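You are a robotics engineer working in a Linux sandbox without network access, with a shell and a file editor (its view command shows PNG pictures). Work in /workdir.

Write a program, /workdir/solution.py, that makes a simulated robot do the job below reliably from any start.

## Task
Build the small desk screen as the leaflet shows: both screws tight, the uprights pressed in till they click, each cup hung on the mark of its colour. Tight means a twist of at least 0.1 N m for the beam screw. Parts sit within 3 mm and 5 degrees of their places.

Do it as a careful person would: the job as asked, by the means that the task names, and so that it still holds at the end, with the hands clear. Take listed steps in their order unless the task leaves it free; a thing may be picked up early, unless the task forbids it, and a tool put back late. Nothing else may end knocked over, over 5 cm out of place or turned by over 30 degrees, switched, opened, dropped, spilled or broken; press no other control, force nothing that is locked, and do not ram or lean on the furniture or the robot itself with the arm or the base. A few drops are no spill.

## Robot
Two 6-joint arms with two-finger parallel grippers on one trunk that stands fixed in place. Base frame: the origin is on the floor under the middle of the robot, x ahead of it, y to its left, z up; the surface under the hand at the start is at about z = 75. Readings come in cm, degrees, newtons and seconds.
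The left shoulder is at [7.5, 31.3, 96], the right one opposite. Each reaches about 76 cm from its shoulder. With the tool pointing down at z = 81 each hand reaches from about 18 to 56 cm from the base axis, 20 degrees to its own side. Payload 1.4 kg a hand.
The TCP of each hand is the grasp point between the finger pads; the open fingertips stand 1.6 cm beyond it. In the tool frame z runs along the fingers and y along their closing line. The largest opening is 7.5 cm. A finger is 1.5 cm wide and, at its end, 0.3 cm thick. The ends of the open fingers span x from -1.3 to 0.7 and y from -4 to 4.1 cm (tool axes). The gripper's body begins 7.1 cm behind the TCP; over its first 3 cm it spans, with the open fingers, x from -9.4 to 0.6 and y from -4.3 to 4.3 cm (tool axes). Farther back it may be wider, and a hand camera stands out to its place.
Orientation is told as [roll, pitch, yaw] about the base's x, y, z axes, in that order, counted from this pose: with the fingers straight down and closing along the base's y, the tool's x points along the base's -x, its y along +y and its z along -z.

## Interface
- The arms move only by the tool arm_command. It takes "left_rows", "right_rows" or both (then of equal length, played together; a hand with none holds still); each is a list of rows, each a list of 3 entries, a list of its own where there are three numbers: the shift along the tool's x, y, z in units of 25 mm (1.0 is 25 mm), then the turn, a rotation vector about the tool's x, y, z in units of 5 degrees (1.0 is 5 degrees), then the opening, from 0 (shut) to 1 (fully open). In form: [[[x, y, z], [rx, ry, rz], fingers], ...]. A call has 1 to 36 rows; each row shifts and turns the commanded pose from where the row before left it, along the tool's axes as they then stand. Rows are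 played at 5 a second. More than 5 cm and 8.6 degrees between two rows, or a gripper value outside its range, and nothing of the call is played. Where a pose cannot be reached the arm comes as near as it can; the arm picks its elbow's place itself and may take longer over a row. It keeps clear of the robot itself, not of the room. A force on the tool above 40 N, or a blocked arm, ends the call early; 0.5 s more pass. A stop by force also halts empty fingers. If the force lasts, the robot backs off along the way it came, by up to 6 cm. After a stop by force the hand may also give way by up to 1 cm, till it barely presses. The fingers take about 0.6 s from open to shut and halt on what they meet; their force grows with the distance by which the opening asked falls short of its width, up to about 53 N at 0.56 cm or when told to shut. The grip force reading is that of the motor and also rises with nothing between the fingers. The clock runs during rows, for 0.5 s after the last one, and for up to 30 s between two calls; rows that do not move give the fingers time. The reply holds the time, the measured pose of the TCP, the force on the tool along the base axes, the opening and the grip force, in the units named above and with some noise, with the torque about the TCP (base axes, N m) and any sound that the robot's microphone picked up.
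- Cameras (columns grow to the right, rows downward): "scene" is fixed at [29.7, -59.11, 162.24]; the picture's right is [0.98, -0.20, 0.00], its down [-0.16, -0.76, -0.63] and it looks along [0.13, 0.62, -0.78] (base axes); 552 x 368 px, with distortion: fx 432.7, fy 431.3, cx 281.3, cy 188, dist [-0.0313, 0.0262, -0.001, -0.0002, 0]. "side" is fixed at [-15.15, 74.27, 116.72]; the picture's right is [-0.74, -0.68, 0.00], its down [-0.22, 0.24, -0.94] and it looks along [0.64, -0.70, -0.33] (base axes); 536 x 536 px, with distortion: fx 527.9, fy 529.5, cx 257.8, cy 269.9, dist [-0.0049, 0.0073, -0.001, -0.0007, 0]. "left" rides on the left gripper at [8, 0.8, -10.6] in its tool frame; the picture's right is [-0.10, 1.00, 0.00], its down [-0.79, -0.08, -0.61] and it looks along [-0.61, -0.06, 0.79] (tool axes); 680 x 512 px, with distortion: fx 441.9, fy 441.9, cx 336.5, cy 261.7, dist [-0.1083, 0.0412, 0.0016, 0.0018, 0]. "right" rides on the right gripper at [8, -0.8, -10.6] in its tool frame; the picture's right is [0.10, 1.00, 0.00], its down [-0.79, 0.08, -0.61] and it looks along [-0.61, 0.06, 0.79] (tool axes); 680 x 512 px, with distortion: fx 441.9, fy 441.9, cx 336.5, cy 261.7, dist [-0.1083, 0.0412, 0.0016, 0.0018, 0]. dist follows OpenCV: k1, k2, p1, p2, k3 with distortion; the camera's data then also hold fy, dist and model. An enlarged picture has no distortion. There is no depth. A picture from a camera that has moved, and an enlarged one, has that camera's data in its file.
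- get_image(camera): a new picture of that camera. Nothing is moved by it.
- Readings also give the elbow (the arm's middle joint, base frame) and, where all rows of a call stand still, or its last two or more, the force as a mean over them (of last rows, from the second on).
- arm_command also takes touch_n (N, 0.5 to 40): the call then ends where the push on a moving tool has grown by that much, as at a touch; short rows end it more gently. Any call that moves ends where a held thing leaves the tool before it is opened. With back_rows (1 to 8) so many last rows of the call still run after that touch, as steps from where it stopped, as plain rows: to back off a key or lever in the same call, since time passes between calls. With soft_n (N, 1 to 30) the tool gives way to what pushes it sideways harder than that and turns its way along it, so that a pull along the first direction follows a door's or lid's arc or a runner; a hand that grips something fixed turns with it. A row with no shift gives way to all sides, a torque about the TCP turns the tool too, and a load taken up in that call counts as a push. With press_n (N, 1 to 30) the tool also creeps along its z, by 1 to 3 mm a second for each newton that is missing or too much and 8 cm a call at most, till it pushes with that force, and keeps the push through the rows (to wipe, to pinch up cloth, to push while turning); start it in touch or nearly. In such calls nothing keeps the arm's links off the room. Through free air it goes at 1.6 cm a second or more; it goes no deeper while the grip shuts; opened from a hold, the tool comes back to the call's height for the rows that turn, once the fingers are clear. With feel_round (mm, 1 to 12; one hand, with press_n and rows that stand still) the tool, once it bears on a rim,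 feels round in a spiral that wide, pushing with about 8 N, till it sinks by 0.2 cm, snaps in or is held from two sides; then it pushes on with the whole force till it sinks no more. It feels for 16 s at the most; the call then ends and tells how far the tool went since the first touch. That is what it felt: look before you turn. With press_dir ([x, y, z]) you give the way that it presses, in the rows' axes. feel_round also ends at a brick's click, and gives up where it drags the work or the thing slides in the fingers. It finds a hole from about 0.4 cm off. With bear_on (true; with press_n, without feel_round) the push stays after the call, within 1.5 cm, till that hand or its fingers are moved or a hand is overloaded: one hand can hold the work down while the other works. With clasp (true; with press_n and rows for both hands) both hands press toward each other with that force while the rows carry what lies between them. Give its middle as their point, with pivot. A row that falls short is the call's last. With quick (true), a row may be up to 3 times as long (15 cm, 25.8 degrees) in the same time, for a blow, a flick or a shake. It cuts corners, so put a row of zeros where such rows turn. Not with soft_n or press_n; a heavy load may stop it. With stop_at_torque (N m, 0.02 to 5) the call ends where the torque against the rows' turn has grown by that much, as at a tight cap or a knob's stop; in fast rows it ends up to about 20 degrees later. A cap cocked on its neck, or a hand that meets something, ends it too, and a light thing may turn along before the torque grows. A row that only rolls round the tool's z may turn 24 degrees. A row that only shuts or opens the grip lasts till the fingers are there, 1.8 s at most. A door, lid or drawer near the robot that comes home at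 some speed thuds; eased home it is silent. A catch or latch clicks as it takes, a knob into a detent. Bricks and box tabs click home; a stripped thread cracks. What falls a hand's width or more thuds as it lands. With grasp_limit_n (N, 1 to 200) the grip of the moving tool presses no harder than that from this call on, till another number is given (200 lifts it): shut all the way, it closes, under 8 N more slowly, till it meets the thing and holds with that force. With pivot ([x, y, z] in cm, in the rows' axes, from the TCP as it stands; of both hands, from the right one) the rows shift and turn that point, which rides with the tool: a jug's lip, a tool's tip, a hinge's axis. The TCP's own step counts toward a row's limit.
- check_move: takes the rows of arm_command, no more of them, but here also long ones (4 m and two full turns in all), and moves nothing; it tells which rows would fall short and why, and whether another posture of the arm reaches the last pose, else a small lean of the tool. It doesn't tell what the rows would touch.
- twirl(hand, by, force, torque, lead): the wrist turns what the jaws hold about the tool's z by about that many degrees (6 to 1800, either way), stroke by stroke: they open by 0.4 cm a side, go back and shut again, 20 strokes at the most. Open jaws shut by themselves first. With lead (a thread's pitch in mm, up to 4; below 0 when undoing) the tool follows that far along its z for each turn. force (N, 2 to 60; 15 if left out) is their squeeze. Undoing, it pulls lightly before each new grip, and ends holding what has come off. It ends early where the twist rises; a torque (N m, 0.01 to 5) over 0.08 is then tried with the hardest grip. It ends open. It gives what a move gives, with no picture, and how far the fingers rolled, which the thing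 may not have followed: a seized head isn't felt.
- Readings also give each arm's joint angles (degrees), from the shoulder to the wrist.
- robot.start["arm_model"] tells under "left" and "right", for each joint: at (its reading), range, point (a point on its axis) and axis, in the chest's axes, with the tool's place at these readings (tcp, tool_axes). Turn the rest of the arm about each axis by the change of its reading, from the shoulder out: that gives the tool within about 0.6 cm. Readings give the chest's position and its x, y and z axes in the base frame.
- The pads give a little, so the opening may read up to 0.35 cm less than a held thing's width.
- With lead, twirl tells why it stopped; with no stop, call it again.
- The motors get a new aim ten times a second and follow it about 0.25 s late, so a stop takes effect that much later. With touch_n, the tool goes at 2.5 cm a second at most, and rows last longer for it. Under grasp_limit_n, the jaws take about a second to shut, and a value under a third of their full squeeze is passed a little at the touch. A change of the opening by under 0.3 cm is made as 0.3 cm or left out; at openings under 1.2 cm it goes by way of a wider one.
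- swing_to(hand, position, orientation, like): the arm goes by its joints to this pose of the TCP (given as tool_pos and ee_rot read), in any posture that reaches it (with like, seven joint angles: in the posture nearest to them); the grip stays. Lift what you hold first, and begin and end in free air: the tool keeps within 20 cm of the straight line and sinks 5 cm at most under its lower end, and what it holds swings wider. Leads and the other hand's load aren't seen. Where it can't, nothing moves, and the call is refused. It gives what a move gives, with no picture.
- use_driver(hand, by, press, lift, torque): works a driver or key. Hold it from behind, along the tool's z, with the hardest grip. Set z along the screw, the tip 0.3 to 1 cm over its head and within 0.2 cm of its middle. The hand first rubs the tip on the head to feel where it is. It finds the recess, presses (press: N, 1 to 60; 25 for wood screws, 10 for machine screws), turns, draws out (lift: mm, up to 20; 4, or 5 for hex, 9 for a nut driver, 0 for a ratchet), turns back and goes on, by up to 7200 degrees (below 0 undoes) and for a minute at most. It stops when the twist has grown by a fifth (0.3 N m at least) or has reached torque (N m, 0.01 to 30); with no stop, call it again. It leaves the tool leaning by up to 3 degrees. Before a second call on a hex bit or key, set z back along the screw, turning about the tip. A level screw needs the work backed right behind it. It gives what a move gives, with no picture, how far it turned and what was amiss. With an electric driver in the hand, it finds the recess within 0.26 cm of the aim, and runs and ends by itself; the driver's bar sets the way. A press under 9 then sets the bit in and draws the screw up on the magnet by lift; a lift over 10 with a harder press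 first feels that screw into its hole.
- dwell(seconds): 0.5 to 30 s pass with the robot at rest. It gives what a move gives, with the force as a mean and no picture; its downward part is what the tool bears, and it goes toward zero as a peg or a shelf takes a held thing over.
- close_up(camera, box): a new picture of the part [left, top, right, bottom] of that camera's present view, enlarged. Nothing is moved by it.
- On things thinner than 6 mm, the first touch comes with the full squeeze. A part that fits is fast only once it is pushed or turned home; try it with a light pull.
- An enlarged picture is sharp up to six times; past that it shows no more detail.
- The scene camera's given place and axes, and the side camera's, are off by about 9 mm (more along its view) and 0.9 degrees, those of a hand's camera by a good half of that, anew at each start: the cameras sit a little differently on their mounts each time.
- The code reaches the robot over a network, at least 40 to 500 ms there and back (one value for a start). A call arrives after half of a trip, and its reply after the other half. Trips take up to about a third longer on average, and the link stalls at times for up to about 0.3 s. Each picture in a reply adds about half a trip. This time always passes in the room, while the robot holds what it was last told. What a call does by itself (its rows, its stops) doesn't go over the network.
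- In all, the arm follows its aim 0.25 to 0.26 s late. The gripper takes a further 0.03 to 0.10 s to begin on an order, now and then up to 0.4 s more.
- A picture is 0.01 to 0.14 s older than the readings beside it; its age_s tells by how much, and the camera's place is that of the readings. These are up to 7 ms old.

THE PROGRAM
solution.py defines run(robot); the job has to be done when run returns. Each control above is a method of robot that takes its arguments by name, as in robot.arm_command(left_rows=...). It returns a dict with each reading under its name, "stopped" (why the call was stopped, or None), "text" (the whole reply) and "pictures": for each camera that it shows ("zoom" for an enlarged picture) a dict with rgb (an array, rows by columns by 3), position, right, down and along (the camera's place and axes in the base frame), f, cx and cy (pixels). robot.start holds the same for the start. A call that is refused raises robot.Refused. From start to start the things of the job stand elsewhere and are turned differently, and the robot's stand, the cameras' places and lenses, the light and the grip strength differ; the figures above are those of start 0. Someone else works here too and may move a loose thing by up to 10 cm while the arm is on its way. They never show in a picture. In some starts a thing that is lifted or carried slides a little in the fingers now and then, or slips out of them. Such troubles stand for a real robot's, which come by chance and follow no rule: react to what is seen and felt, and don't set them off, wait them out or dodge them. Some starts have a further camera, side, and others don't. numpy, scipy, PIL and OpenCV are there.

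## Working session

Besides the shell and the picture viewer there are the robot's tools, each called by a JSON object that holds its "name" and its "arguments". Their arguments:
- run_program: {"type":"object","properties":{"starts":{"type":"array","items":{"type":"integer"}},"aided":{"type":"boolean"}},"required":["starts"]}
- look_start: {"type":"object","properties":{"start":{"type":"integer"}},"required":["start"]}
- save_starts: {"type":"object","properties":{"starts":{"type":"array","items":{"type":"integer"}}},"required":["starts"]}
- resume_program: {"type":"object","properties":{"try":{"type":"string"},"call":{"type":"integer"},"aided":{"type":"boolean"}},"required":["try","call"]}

Start 0 reads:
time: 0.0
left_tool_pos: [23.32, 49.28, 101.88]
left_ee_rot: [0.4, 0.6, 0.6]
left_ft_force: [0.6, 0.7, -0.2]
left_ft_torque: [0.0, -0.01, -0.01]
left_opening: 7.51
left_finger_force: 0.0
left_joint angles: [-41.3, 4.7, 0.0, 91.0, 84.5, 90.7, -40.7]
left_elbow: [9.11, 32.69, 122.28]
right_tool_pos: [28.56, -42.48, 100.13]
right_ee_rot: [0.3, 0.6, -0.5]
right_ft_force: [0.8, 0.8, 0.2]
right_ft_torque: [-0.02, 0.0, 0.01]
right_opening: 7.51
right_finger_force: 0.1
right_joint angles: [-24.9, 6.2, 0.0, 93.3, 81.2, 90.0, -24.4]
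right_elbow: [10.43, -31.99, 122.22]
chest position: [-0.02, -0.0, 96.0]
chest axes: [[1.0, 0.0, 0.0], [0.0, 1.0, 0.0], [0.0, 0.0, 1.0]]
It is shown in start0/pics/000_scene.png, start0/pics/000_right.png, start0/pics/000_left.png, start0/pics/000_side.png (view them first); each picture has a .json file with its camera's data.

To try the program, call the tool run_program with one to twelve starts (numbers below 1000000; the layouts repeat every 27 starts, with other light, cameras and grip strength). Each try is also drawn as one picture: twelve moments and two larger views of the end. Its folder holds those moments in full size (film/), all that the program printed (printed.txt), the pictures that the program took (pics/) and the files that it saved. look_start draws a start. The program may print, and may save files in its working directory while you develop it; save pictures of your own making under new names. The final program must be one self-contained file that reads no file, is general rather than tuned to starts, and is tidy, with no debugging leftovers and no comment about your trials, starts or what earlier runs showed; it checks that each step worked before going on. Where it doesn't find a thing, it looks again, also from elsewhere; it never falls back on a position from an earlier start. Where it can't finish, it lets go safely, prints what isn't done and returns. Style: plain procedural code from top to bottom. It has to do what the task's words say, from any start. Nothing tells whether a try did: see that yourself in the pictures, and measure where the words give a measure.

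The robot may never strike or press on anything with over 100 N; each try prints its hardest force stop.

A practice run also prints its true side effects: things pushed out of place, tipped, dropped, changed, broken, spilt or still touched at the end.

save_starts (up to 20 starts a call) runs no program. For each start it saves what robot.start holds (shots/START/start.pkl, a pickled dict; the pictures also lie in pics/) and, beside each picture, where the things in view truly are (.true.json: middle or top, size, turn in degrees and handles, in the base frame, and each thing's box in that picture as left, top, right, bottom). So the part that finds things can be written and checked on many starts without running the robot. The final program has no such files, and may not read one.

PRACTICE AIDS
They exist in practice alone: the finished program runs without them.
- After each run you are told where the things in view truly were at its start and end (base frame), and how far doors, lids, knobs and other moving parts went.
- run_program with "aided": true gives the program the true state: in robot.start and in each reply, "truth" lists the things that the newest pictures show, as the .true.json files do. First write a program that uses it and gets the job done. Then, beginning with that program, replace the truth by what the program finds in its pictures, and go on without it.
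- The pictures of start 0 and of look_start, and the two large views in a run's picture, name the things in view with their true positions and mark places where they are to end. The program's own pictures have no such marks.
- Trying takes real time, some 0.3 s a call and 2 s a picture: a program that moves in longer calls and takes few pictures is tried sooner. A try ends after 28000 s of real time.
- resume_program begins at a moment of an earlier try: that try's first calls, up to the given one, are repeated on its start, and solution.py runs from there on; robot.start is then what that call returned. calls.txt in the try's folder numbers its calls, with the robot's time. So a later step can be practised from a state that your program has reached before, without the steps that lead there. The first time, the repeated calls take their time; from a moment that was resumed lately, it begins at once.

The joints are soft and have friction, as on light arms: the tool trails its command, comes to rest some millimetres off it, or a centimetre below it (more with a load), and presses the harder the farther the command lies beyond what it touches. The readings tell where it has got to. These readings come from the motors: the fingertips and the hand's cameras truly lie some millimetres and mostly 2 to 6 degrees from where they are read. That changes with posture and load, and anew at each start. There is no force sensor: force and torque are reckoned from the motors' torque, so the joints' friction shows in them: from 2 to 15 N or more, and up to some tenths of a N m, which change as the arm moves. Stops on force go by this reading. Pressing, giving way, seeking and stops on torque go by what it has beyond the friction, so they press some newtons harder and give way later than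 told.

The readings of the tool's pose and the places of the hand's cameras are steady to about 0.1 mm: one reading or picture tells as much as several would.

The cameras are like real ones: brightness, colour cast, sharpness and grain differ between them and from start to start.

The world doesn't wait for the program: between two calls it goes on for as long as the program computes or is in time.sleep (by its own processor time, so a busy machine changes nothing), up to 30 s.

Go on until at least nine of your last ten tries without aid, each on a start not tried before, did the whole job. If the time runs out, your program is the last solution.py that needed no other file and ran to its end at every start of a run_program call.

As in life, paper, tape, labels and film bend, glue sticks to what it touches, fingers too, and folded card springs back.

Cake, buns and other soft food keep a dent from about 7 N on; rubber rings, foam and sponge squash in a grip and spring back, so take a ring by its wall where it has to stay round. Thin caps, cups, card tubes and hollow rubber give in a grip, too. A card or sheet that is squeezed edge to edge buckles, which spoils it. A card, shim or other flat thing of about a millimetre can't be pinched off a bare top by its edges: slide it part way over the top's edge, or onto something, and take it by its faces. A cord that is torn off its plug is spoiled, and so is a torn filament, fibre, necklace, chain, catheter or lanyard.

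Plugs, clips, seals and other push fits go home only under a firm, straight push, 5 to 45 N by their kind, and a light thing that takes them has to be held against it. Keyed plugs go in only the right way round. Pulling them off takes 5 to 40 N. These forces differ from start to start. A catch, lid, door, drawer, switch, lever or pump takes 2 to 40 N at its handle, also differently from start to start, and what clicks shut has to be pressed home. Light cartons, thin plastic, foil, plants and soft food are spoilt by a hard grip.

```bash
cd /workdir; ls -laR . | head -50; nproc; free -g; python3 -c "import cv2, numpy, scipy; print(cv2.__version__, numpy.__version__, scipy.__version__)"; for f in start0/pics/*.json; do echo $f; cat $f; echo; done
```

```text
.:
total 16
drwxr-xr-x  4 agent agent 4096 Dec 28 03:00 .
drwxr-xr-x 22 root  root  4096 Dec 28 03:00 ..
drwxr-xr-x  2 agent agent 4096 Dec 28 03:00 pics
drwxr-xr-x  3 agent agent 4096 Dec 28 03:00 start0

./pics:
total 8
drwxr-xr-x 2 agent agent 4096 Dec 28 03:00 .
drwxr-xr-x 4 agent agent 4096 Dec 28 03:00 ..

./start0:
total 12
drwxr-xr-x 3 agent agent 4096 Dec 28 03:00 .
drwxr-xr-x 4 agent agent 4096 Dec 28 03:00 ..
drwxr-xr-x 2 agent agent 4096 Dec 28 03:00 pics

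./start0/pics:
total 1392
drwxr-xr-x 2 agent agent   4096 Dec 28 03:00 .
drwxr-xr-x 3 agent agent   4096 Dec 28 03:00 ..
-rw-r--r-- 1 agent agent    272 Jan  1  1970 000_left.json
-rw-r--r-- 1 agent agent 343820 Jan  1  1970 000_left.png
-rw-r--r-- 1 agent agent    271 Jan  1  1970 000_right.json
-rw-r--r-- 1 agent agent 393310 Jan  1  1970 000_right.png
-rw-r--r-- 1 agent agent    274 Jan  1  1970 000_scene.json
-rw-r--r-- 1 agent agent 313509 Jan  1  1970 000_scene.png
-rw-r--r-- 1 agent agent    276 Jan  1  1970 000_side.json
-rw-r--r-- 1 agent agent 341033 Jan  1  1970 000_side.png
2
               total        used        free      shared  buff/cache   available
Mem:               3           0           3           0           0           3
Swap:              0           0           0
4.12.0 2.3.5 1.16.1
start0/pics/000_left.json
{"position": [15.42, 49.9, 112.59], "right": [0.0894, 0.996, 0.0058], "down": [0.7948, -0.0748, 0.6022], "along": [0.6002, -0.0492, -0.7983], "f": 441.9, "cx": 336.5, "cy": 261.7, "fy": 441.9, "dist": [-0.1083, 0.0412, 0.0016, 0.0018, 0], "model": "radial", "age_s": 0.04}
start0/pics/000_right.json
{"position": [20.76, -43.35, 110.87], "right": [-0.0874, 0.9961, 0.0056], "down": [0.7952, 0.0664, 0.6026], "along": [0.6, 0.0572, -0.798], "f": 441.9, "cx": 336.5, "cy": 261.7, "fy": 441.9, "dist": [-0.1083, 0.0412, 0.0016, 0.0018, 0], "model": "radial", "age_s": 0.033}
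start0/pics/000_scene.json
{"position": [29.7, -59.11, 162.24], "right": [0.9795, -0.2015, 0.0], "down": [-0.1568, -0.7621, -0.6282], "along": [0.1266, 0.6153, -0.778], "f": 432.7, "cx": 281.3, "cy": 188.0, "fy": 431.3, "dist": [-0.0313, 0.0262, -0.001, -0.0002, 0], "model": "radial", "age_s": 0.036}
start0/pics/000_side.json
{"position": [-15.15, 74.27, 116.72], "right": [-0.737, -0.6758, 0.0], "down": [-0.2236, 0.2439, -0.9437], "along": [0.6378, -0.6955, -0.3309], "f": 527.9, "cx": 257.8, "cy": 269.9, "fy": 529.5, "dist": [-0.0049, 0.0073, -0.001, -0.0007, 0], "model": "radial", "age_s": 0.047}
```

View /workdir/start0/pics/000_scene.png

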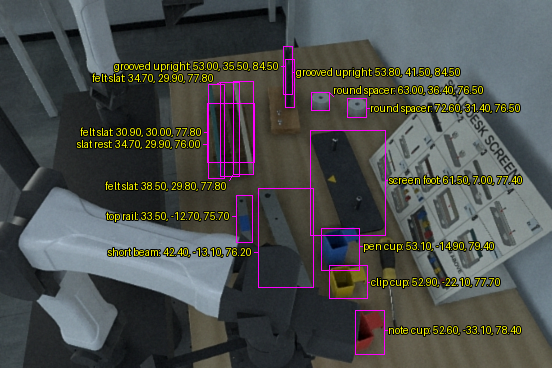

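View /workdir/start0/pics/000_right.png

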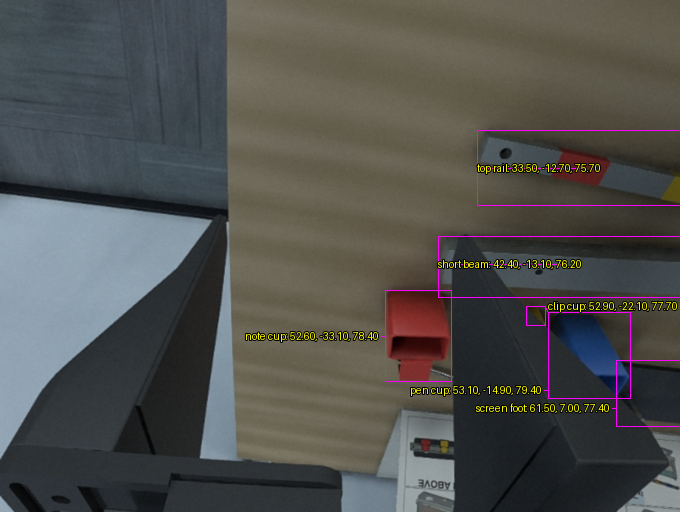

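View /workdir/start0/pics/000_left.png

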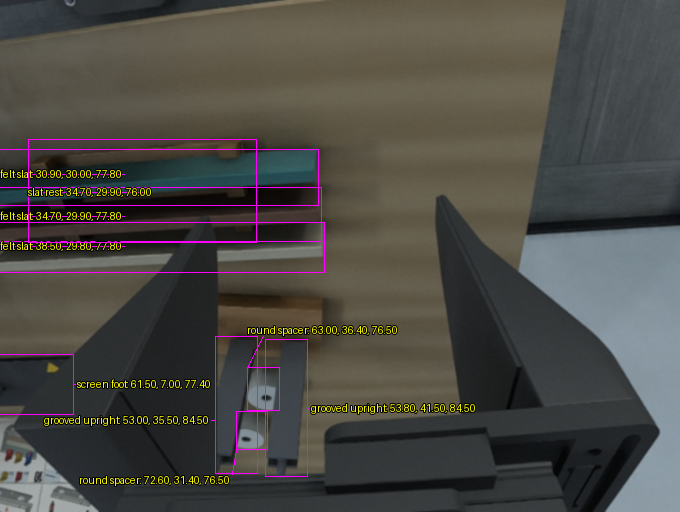

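View /workdir/start0/pics/000_side.png

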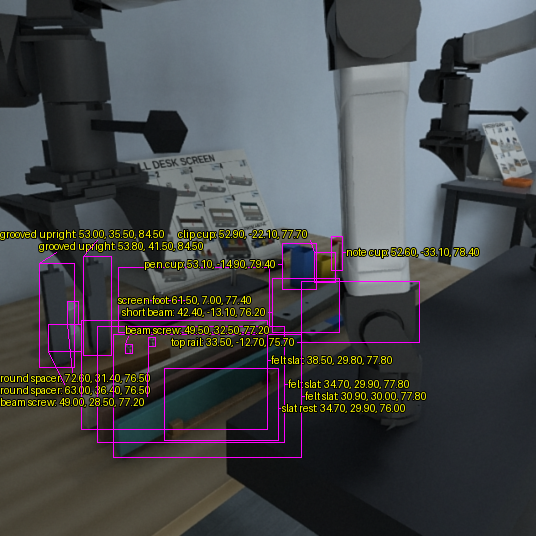

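{"name": "save_starts", "arguments": {"starts": [0,1,2,3,4,5,6,7,8,9,10,11,12,13,14,15,16,17,18,19]}}

```text
shots/0: start.pkl, pics/000_scene.true.json, pics/000_right.true.json, pics/000_left.true.json, pics/000_side.true.json
shots/1: start.pkl, pics/000_scene.true.json, pics/000_right.true.json, pics/000_left.true.json, pics/000_side.true.json
shots/2: start.pkl, pics/000_scene.true.json, pics/000_right.true.json, pics/000_left.true.json, pics/000_side.true.json
shots/3: start.pkl, pics/000_scene.true.json, pics/000_right.true.json, pics/000_left.true.json, pics/000_side.true.json
shots/4: start.pkl, pics/000_scene.true.json, pics/000_right.true.json, pics/000_left.true.json, pics/000_side.true.json
shots/5: start.pkl, pics/000_scene.true.json, pics/000_right.true.json, pics/000_left.true.json, pics/000_side.true.json
shots/6: start.pkl, pics/000_scene.true.json, pics/000_right.true.json, pics/000_left.true.json, pics/000_side.true.json
shots/7: start.pkl, pics/000_scene.true.json, pics/000_right.true.json, pics/000_left.true.json, pics/000_side.true.json
shots/8: start.pkl, pics/000_scene.true.json, pics/000_right.true.json, pics/000_left.true.json, pics/000_side.true.json
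shots/9: start.pkl, pics/000_scene.true.json, pics/000_right.true.json, pics/000_left.true.json, pics/000_side.true.json
shots/10: start.pkl, pics/000_scene.true.json, pics/000_right.true.json, pics/000_left.true.json, pics/000_side.true.json
shots/11: start.pkl, pics/000_scene.true.json, pics/000_right.true.json, pics/000_left.true.json, pics/000_side.true.json
shots/12: start.pkl, pics/000_scene.true.json, pics/000_right.true.json, pics/000_left.true.json, pics/000_side.true.json
shots/13: start.pkl, pics/000_scene.true.json, pics/000_right.true.json, pics/000_left.true.json, pics/000_side.true.json
shots/14: start.pkl, pics/000_scene.true.json, pics/000_right.true.json, pics/000_left.true.json, pics/000_side.true.json
shots/15: start.pkl, pics/000_scene.true.json, pics/000_right.true.json, pics/000_left.true.json, pics/000_side.true.json
shots/16: start.pkl, pics/000_scene.true.json, pics/000_right.true.json, pics/000_left.true.json, pics/000_side.true.json
shots/17: start.pkl, pics/000_scene.true.json, pics/000_right.true.json, pics/000_left.true.json, pics/000_side.true.json
shots/18: start.pkl, pics/000_scene.true.json, pics/000_right.true.json, pics/000_left.true.json, pics/000_side.true.json
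shots/19: start.pkl, pics/000_scene.true.json, pics/000_right.true.json, pics/000_left.true.json, pics/000_side.true.json
```

```bash
cd /workdir; ls -R shots | head -40
```

```text
shots:
0
1
10
11
12
13
14
15
16
17
18
19
2
3
4
5
6
7
8
9

shots/0:
pics
start.pkl

shots/0/pics:
000_left.json
000_left.png
000_left.true.json
000_right.json
000_right.png
000_right.true.json
000_scene.json
000_scene.png
000_scene.true.json
000_side.json
000_side.png
000_side.true.json
```

```bash
cd /workdir; cat shots/0/pics/000_scene.true.json; echo; cat shots/0/pics/000_side.true.json | head -c 3000; echo; python3 -c "
import pickle
d=pickle.load(open('shots/0/start.pkl','rb'))
for k,v in d.items():
    if k=='pictures':
        for c,p in v.items(): print(c,{a:(b if a!='rgb' else b.shape) for a,b in p.items()})
    else: print(k,repr(v))
"
```

```text
{"time_s": 0.0, "things": [{"name": "screen foot", "centre": [61.5, 7.0, 77.4], "size": [34.0, 10.0, 4.8], "yaw": -90.0, "tilt": 0, "foot_top_z": [75.0, 79.8], "box": [310, 130, 385, 235]}, {"name": "round spacer", "centre": [72.6, 31.4, 76.5], "size": [5.2, 5.2, 3.0], "yaw": -164.0, "tilt": 0, "foot_top_z": [75.0, 78.0], "box": [347, 98, 366, 117]}, {"name": "round spacer", "centre": [63.0, 36.4, 76.5], "size": [5.2, 5.2, 3.0], "yaw": -167.0, "tilt": 0, "foot_top_z": [75.0, 78.0], "box": [311, 92, 329, 110]}, {"name": "short beam", "centre": [42.4, -13.1, 76.2], "size": [38.0, 4.0, 2.4], "yaw": -84.0, "tilt": 0, "foot_top_z": [75.0, 77.4], "box": [258, 188, 313, 287]}, {"name": "felt slat", "centre": [34.7, 29.9, 77.8], "size": [33.4, 1.2, 4.4], "yaw": -92.0, "tilt": 0, "foot_top_z": [75.6, 80.0], "box": [220, 82, 239, 176]}, {"name": "felt slat", "centre": [38.5, 29.8, 77.8], "size": [33.4, 1.2, 4.4], "yaw": -92.0, "tilt": 0, "foot_top_z":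 [75.6, 80.0], "box": [233, 81, 253, 174]}, {"name": "felt slat", "centre": [30.9, 30.0, 77.8], "size": [33.4, 1.2, 4.4], "yaw": -92.0, "tilt": 0, "foot_top_z": [75.6, 80.0], "box": [208, 84, 224, 178]}, {"name": "top rail", "centre": [33.5, -12.7, 75.7], "size": [38.0, 2.2, 1.4], "yaw": -92.0, "tilt": 0, "foot_top_z": [75.0, 76.4], "box": [236, 195, 252, 242]}, {"name": "pen cup", "centre": [53.1, -14.9, 79.4], "size": [4.6, 6.7, 8.9], "yaw": -84.0, "tilt": 0, "foot_top_z": [75.0, 83.9], "box": [321, 228, 359, 270]}, {"name": "clip cup", "centre": [52.9, -22.1, 77.7], "size": [5.0, 6.7, 5.4], "yaw": -92.0, "tilt": 0, "foot_top_z": [75.0, 80.4], "box": [329, 265, 367, 298]}, {"name": "note cup", "centre": [52.6, -33.1, 78.4], "size": [5.8, 6.3, 6.9], "yaw": -83.0, "tilt": 0, "foot_top_z": [75.0, 81.9], "box": [355, 310, 384, 354]}, {"name": "beam screw", "centre": [49.5, 32.5, 77.2], "size": [1.1, 1.1, 2.4], "yaw": 172.0, "tilt": 0, "foot_top_z": [76.0, 78.4]}, {"name": "grooved upright", "centre": [53.8, 41.5, 84.5], "size": [2.8, 2.1, 17.1], "yaw": -98.0, "tilt": 0, "foot_top_z": [76.0, 93.1], "box": [283, 46, 292, 94]}, {"name": "beam screw", "centre": [49.0, 28.5, 77.2], "size": [1.1, 1.1, 2.4], "yaw": 172.0, "tilt": 0, "foot_top_z": [76.0, 78.4]}, {"name": "grooved upright", "centre": [53.0, 35.5, 84.5], "size": [2.8, 2.1, 17.1], "yaw": -98.0, "tilt": 0, "foot_top_z": [76.0, 93.1], "box": [285, 59, 294, 107]}, {"name": "slat rest", "centre": [34.7, 29.9, 76.0], "size": [20.0, 11.0, 2.0], "yaw": -92.0, "tilt": 0, "foot_top_z": [75.0, 77.0], "box": [207, 103, 254, 162]}]}
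{"time_s": 0.0, "things": [{"name": "screen foot", "centre": [61.5, 7.0, 77.4], "size": [34.0, 10.0, 4.8], "yaw": -90.0, "tilt": 0, "foot_top_z": [75.0, 79.8], "box": [118, 267, 269, 332]}, {"name": "round spacer", "centre": [72.6, 31.4, 76.5], "size": [5.2, 5.2, 3.0], "yaw": -164.0, "tilt": 0, "foot_top_z": [75.0, 78.0], "box": [67, 301, 78, 324]}, {"name": "round spacer", "centre": [63.0, 36.4, 76.5], "size": [5.2, 5.2, 3.0], "yaw": -167.0, "tilt": 0, "foot_top_z": [75.0, 78.0], "box": [48, 324, 81, 351]}, {"name": "short beam", "centre": [42.4, -13.1, 76.2], "size": [38.0, 4.0, 2.4], "yaw": -84.0, "tilt": 0, "foot_top_z": [75.0, 77.4], "box": [272, 278, 339, 332]}, {"name": "felt slat", "centre": [34.7, 29.9, 77.8], "size": [33.4, 1.2, 4.4], "yaw": -92.0, "tilt": 0, "foot_top_z": [75.6, 80.0], "box": [97, 326, 284, 442]}, {"name": "felt slat", "centre": [38.5, 29.8, 77.8], "size": [33.4, 1.2, 4.4], "yaw": -92.0, "tilt": 0, "foot_top_z": [75.6, 80.0], "box": [81, 320, 267, 429]}, {"name": "felt slat", "centre": [30.9, 30.0, 77.8], "size": [33.4, 1.2, 4.4], "yaw": -92.0, "tilt": 0, "foot_top_z": [75.6, 80.0], "box": [113, 334, 301, 457]}, {"name": "top rail", "centre": [33.5, -12.7, 75.7], "size": [38.0, 2.2, 1.4], "yaw": -92.0, "tilt": 0, "foot_top_z": [75.0, 76.4], "box": [301, 281, 419, 342]}, {"name": "pen cup", "centre": [53.1, -14.9, 79.4], "size": [4.6, 6.7, 8.9], "yaw": -84.0, "tilt": 0, "foot_top_z": [75.0, 83.9], "box": [282, 243, 316, 289]}, {"name": "clip cup", "centre": [52.9, -22.1, 77.7], "size": [5.0, 6.7, 5.4], "yaw": -92.0, "tilt": 0, "foot_top_z": [75.0, 80.4], "box": [314, 252, 335, 282]}, {"name": "note cup", "centre": [52.6, -33.1, 78.4], "size": [5.8, 6.3, 6.9], "yaw": -83.0, "tilt": 0, "foot_top_z": [75.0, 81.9], "box": [331, 236, 342, 270]}, {"name":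 "beam screw", "centre": [49.5, 32.5, 77.2], "size": [1.1, 1.1, 2.4], "yaw": 172.0, "tilt": 0, "foot_top_z": [76.0, 78.4], "box": [125, 344, 132, 353]}, {"name": "grooved upright", "centre": [53.8, 41.5, 84.5], "size": [2.8, 2.1, 17.1], "yaw": -98.0, "tilt": 0, "foot_top_z": [76.0, 93.1], "box": [39, 263, 74, 367]}, {"name": "beam screw", "centre": [49.0, 28.5, 77.2], "size": [1.1, 1.1, 2.4], "yaw": 172.0, "tilt": 0, "foot_top_z": [76.0, 78.4], "box": [148, 337, 155, 346]}, {"name": "grooved upright", "centre": [53.0, 35.5, 84.5], "size": [2.8, 2.1, 17.1], "yaw": -98.0, "tilt": 0, "foot_top_z": [76.0, 93.1], "box": [83, 256, 111, 355]}, {"name": "slat rest", "centre": [34.7, 29.9, 76.0], "size": [20.0, 11.0, 2.0], "yaw": -92.0, "tilt": 0, "foot_top_z": [75.0, 77.0], "box": [164, 368, 278, 440]}]}
stopped None
text 'time: 0.0\nleft_tool_pos: [23.32, 49.28, 101.88]\nleft_ee_rot: [0.4, 0.6, 0.6]\nleft_ft_force: [0.6, 0.7, -0.2]\nleft_ft_torque: [0.0, -0.01, -0.01]\nleft_opening: 7.51\nleft_finger_force: 0.0\nleft_joint angles: [-41.3, 4.7, 0.0, 91.0, 84.5, 90.7, -40.7]\nleft_elbow: [9.11, 32.69, 122.28]\nright_tool_pos: [28.56, -42.48, 100.13]\nright_ee_rot: [0.3, 0.6, -0.5]\nright_ft_force: [0.8, 0.8, 0.2]\nright_ft_torque: [-0.02, 0.0, 0.01]\nright_opening: 7.51\nright_finger_force: 0.1\nright_joint angles: [-24.9, 6.2, 0.0, 93.3, 81.2, 90.0, -24.4]\nright_elbow: [10.43, -31.99, 122.22]\nchest position: [-0.02, -0.0, 96.0]\nchest axes: [[1.0, 0.0, 0.0], [0.0, 1.0, 0.0], [0.0, 0.0, 1.0]]'
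time 0.0
left_tool_pos [23.32, 49.28, 101.88]
left_ee_rot [0.4, 0.6, 0.6]
left_ft_force [0.6, 0.7, -0.2]
left_ft_torque [0.0, -0.01, -0.01]
left_opening 7.51
left_finger_force 0.0
left_joint angles [-41.3, 4.7, 0.0, 91.0, 84.5, 90.7, -40.7]
left_elbow [9.11, 32.69, 122.28]
right_tool_pos [28.56, -42.48, 100.13]
right_ee_rot [0.3, 0.6, -0.5]
right_ft_force [0.8, 0.8, 0.2]
right_ft_torque [-0.02, 0.0, 0.01]
right_opening 7.51
right_finger_force 0.1
right_joint angles [-24.9, 6.2, 0.0, 93.3, 81.2, 90.0, -24.4]
right_elbow [10.43, -31.99, 122.22]
chest position [-0.02, -0.0, 96.0]
chest axes [[1.0, 0.0, 0.0], [0.0, 1.0, 0.0], [0.0, 0.0, 1.0]]
scene {'position': array([ 29.7 , -59.11, 162.24]), 'right': array([ 0.9795, -0.2015,  0.    ]), 'down': array([-0.1568, -0.7621, -0.6282]), 'along': array([ 0.1266,  0.6153, -0.778 ]), 'f': 432.7, 'cx': 281.3, 'cy': 188.0, 'fy': 431.3, 'dist': array([-0.0313,  0.0262, -0.001 , -0.0002,  0.    ]), 'model': 'radial', 'age_s': 0.036, 'rgb': (368, 552, 3)}
right {'position': array([ 20.76, -43.35, 110.87]), 'right': array([-0.0874,  0.9961,  0.0056]), 'down': array([0.7952, 0.0664, 0.6026]), 'along': array([ 0.6   ,  0.0572, -0.798 ]), 'f': 441.9, 'cx': 336.5, 'cy': 261.7, 'fy': 441.9, 'dist': array([-0.1083,  0.0412,  0.0016,  0.0018,  0.    ]), 'model': 'radial', 'age_s': 0.033, 'rgb': (512, 680, 3)}
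left {'position': array([ 15.42,  49.9 , 112.59]), 'right': array([0.0894, 0.996 , 0.0058]), 'down': array([ 0.7948, -0.0748,  0.6022]), 'along': array([ 0.6002, -0.0492, -0.7983]), 'f': 441.9, 'cx': 336.5, 'cy': 261.7, 'fy': 441.9, 'dist': array([-0.1083,  0.0412,  0.0016,  0.0018,  0.    ]), 'model': 'radial', 'age_s': 0.04, 'rgb': (512, 680, 3)}
side {'position': array([-15.15,  74.27, 116.72]), 'right': array([-0.737 , -0.6758,  0.    ]), 'down': array([-0.2236,  0.2439, -0.9437]), 'along': array([ 0.6378, -0.6955, -0.3309]), 'f': 527.9, 'cx': 257.8, 'cy': 269.9, 'fy': 529.5, 'dist': array([-0.0049,  0.0073, -0.001 , -0.0007,  0.    ]), 'model': 'radial', 'age_s': 0.047, 'rgb': (536, 536, 3)}
arm_model {'left': {'at': [-41.27, 4.71, 0.0, 91.0, 84.47, 90.69, -40.71], 'range': [[-148.0, 173.0], [-88.0, 118.0], [0.0, 0.0], [2.0, 175.0], [-88.0, 88.0], [2.0, 178.0], [-118.0, 118.0]], 'point': [[6.0, 30.0, -4.09], [7.5, 31.32, 0.0], [7.5, 31.32, 0.0], [9.13, 32.75, 26.31], [27.9, 49.22, 29.85], [30.85, 51.81, 22.43], [27.85, 49.23, 18.92]], 'axis': [[0.0, 0.0, -1.0], [-0.6596, 0.7516, 0.0], [0.0, 0.0, 0.0], [-0.6596, 0.7516, 0.0], [-0.6596, 0.7516, 0.0], [0.7516, 0.6596, -0.0031], [0.0102, -0.0069, 0.9999]], 'slides': [False, False, False, False, False, False, False], 'tcp': [23.32, 49.28, 5.86], 'tool_axes': [[-0.9999, -0.0098, 0.0102], [-0.0097, 0.9999, 0.007], [-0.0102, 0.0069, -0.9999]]}, 'right': {'at': [-24.92, 6.19, 0.0, 93.31, 81.15, 90.01, -24.42], 'range': [[-148.0, 173.0], [-88.0, 118.0], [0.0, 0.0], [2.0, 175.0], [-88.0, 88.0], [2.0, 178.0], [-118.0, 118.0]], 'point': [[6.0, -30.0, -4.09], [7.81, -30.84, 0.0], [7.81, -30.84, 0.0], [10.4, -32.04, 26.25], [33.21, -42.64, 28.12], [36.71, -44.27, 20.67], [33.09, -42.59, 17.19]], 'axis': [[0.0, 0.0, 1.0], [0.4213,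 0.9069, 0.0], [0.0, 0.0, 0.0], [0.4213, 0.9069, 0.0], [0.4213, 0.9069, 0.0], [-0.9068, 0.4213, 0.0115], [-0.0105, 0.0046, -0.9999]], 'slides': [False, False, False, False, False, False, False], 'tcp': [28.56, -42.49, 4.14], 'tool_axes': [[-0.9999, 0.0088, 0.0105], [0.0088, 1.0, 0.0045], [-0.0105, 0.0046, -0.9999]]}}
```

```bash
cd /workdir; python3 -c "
import cv2, numpy as np
ims=[cv2.resize(cv2.imread(f'shots/{i}/pics/000_scene.png'),(552,368)) for i in range(12)]
for i in range(20): print(i, cv2.imread(f'shots/{i}/pics/000_scene.png').shape)
g=np.vstack([np.hstack(ims[r*3:r*3+3]) for r in range(4)])
cv2.imwrite('/tmp/g.png',g)
"
```

```text
0 (368, 552, 3)
1 (368, 552, 3)
2 (368, 552, 3)
3 (368, 552, 3)
4 (368, 552, 3)
5 (368, 552, 3)
6 (368, 552, 3)
7 (368, 552, 3)
8 (368, 552, 3)
9 (368, 552, 3)
10 (368, 552, 3)
11 (368, 552, 3)
12 (368, 552, 3)
13 (368, 552, 3)
14 (368, 552, 3)
15 (368, 552, 3)
16 (368, 552, 3)
17 (368, 552, 3)
18 (368, 552, 3)
19 (368, 552, 3)
```

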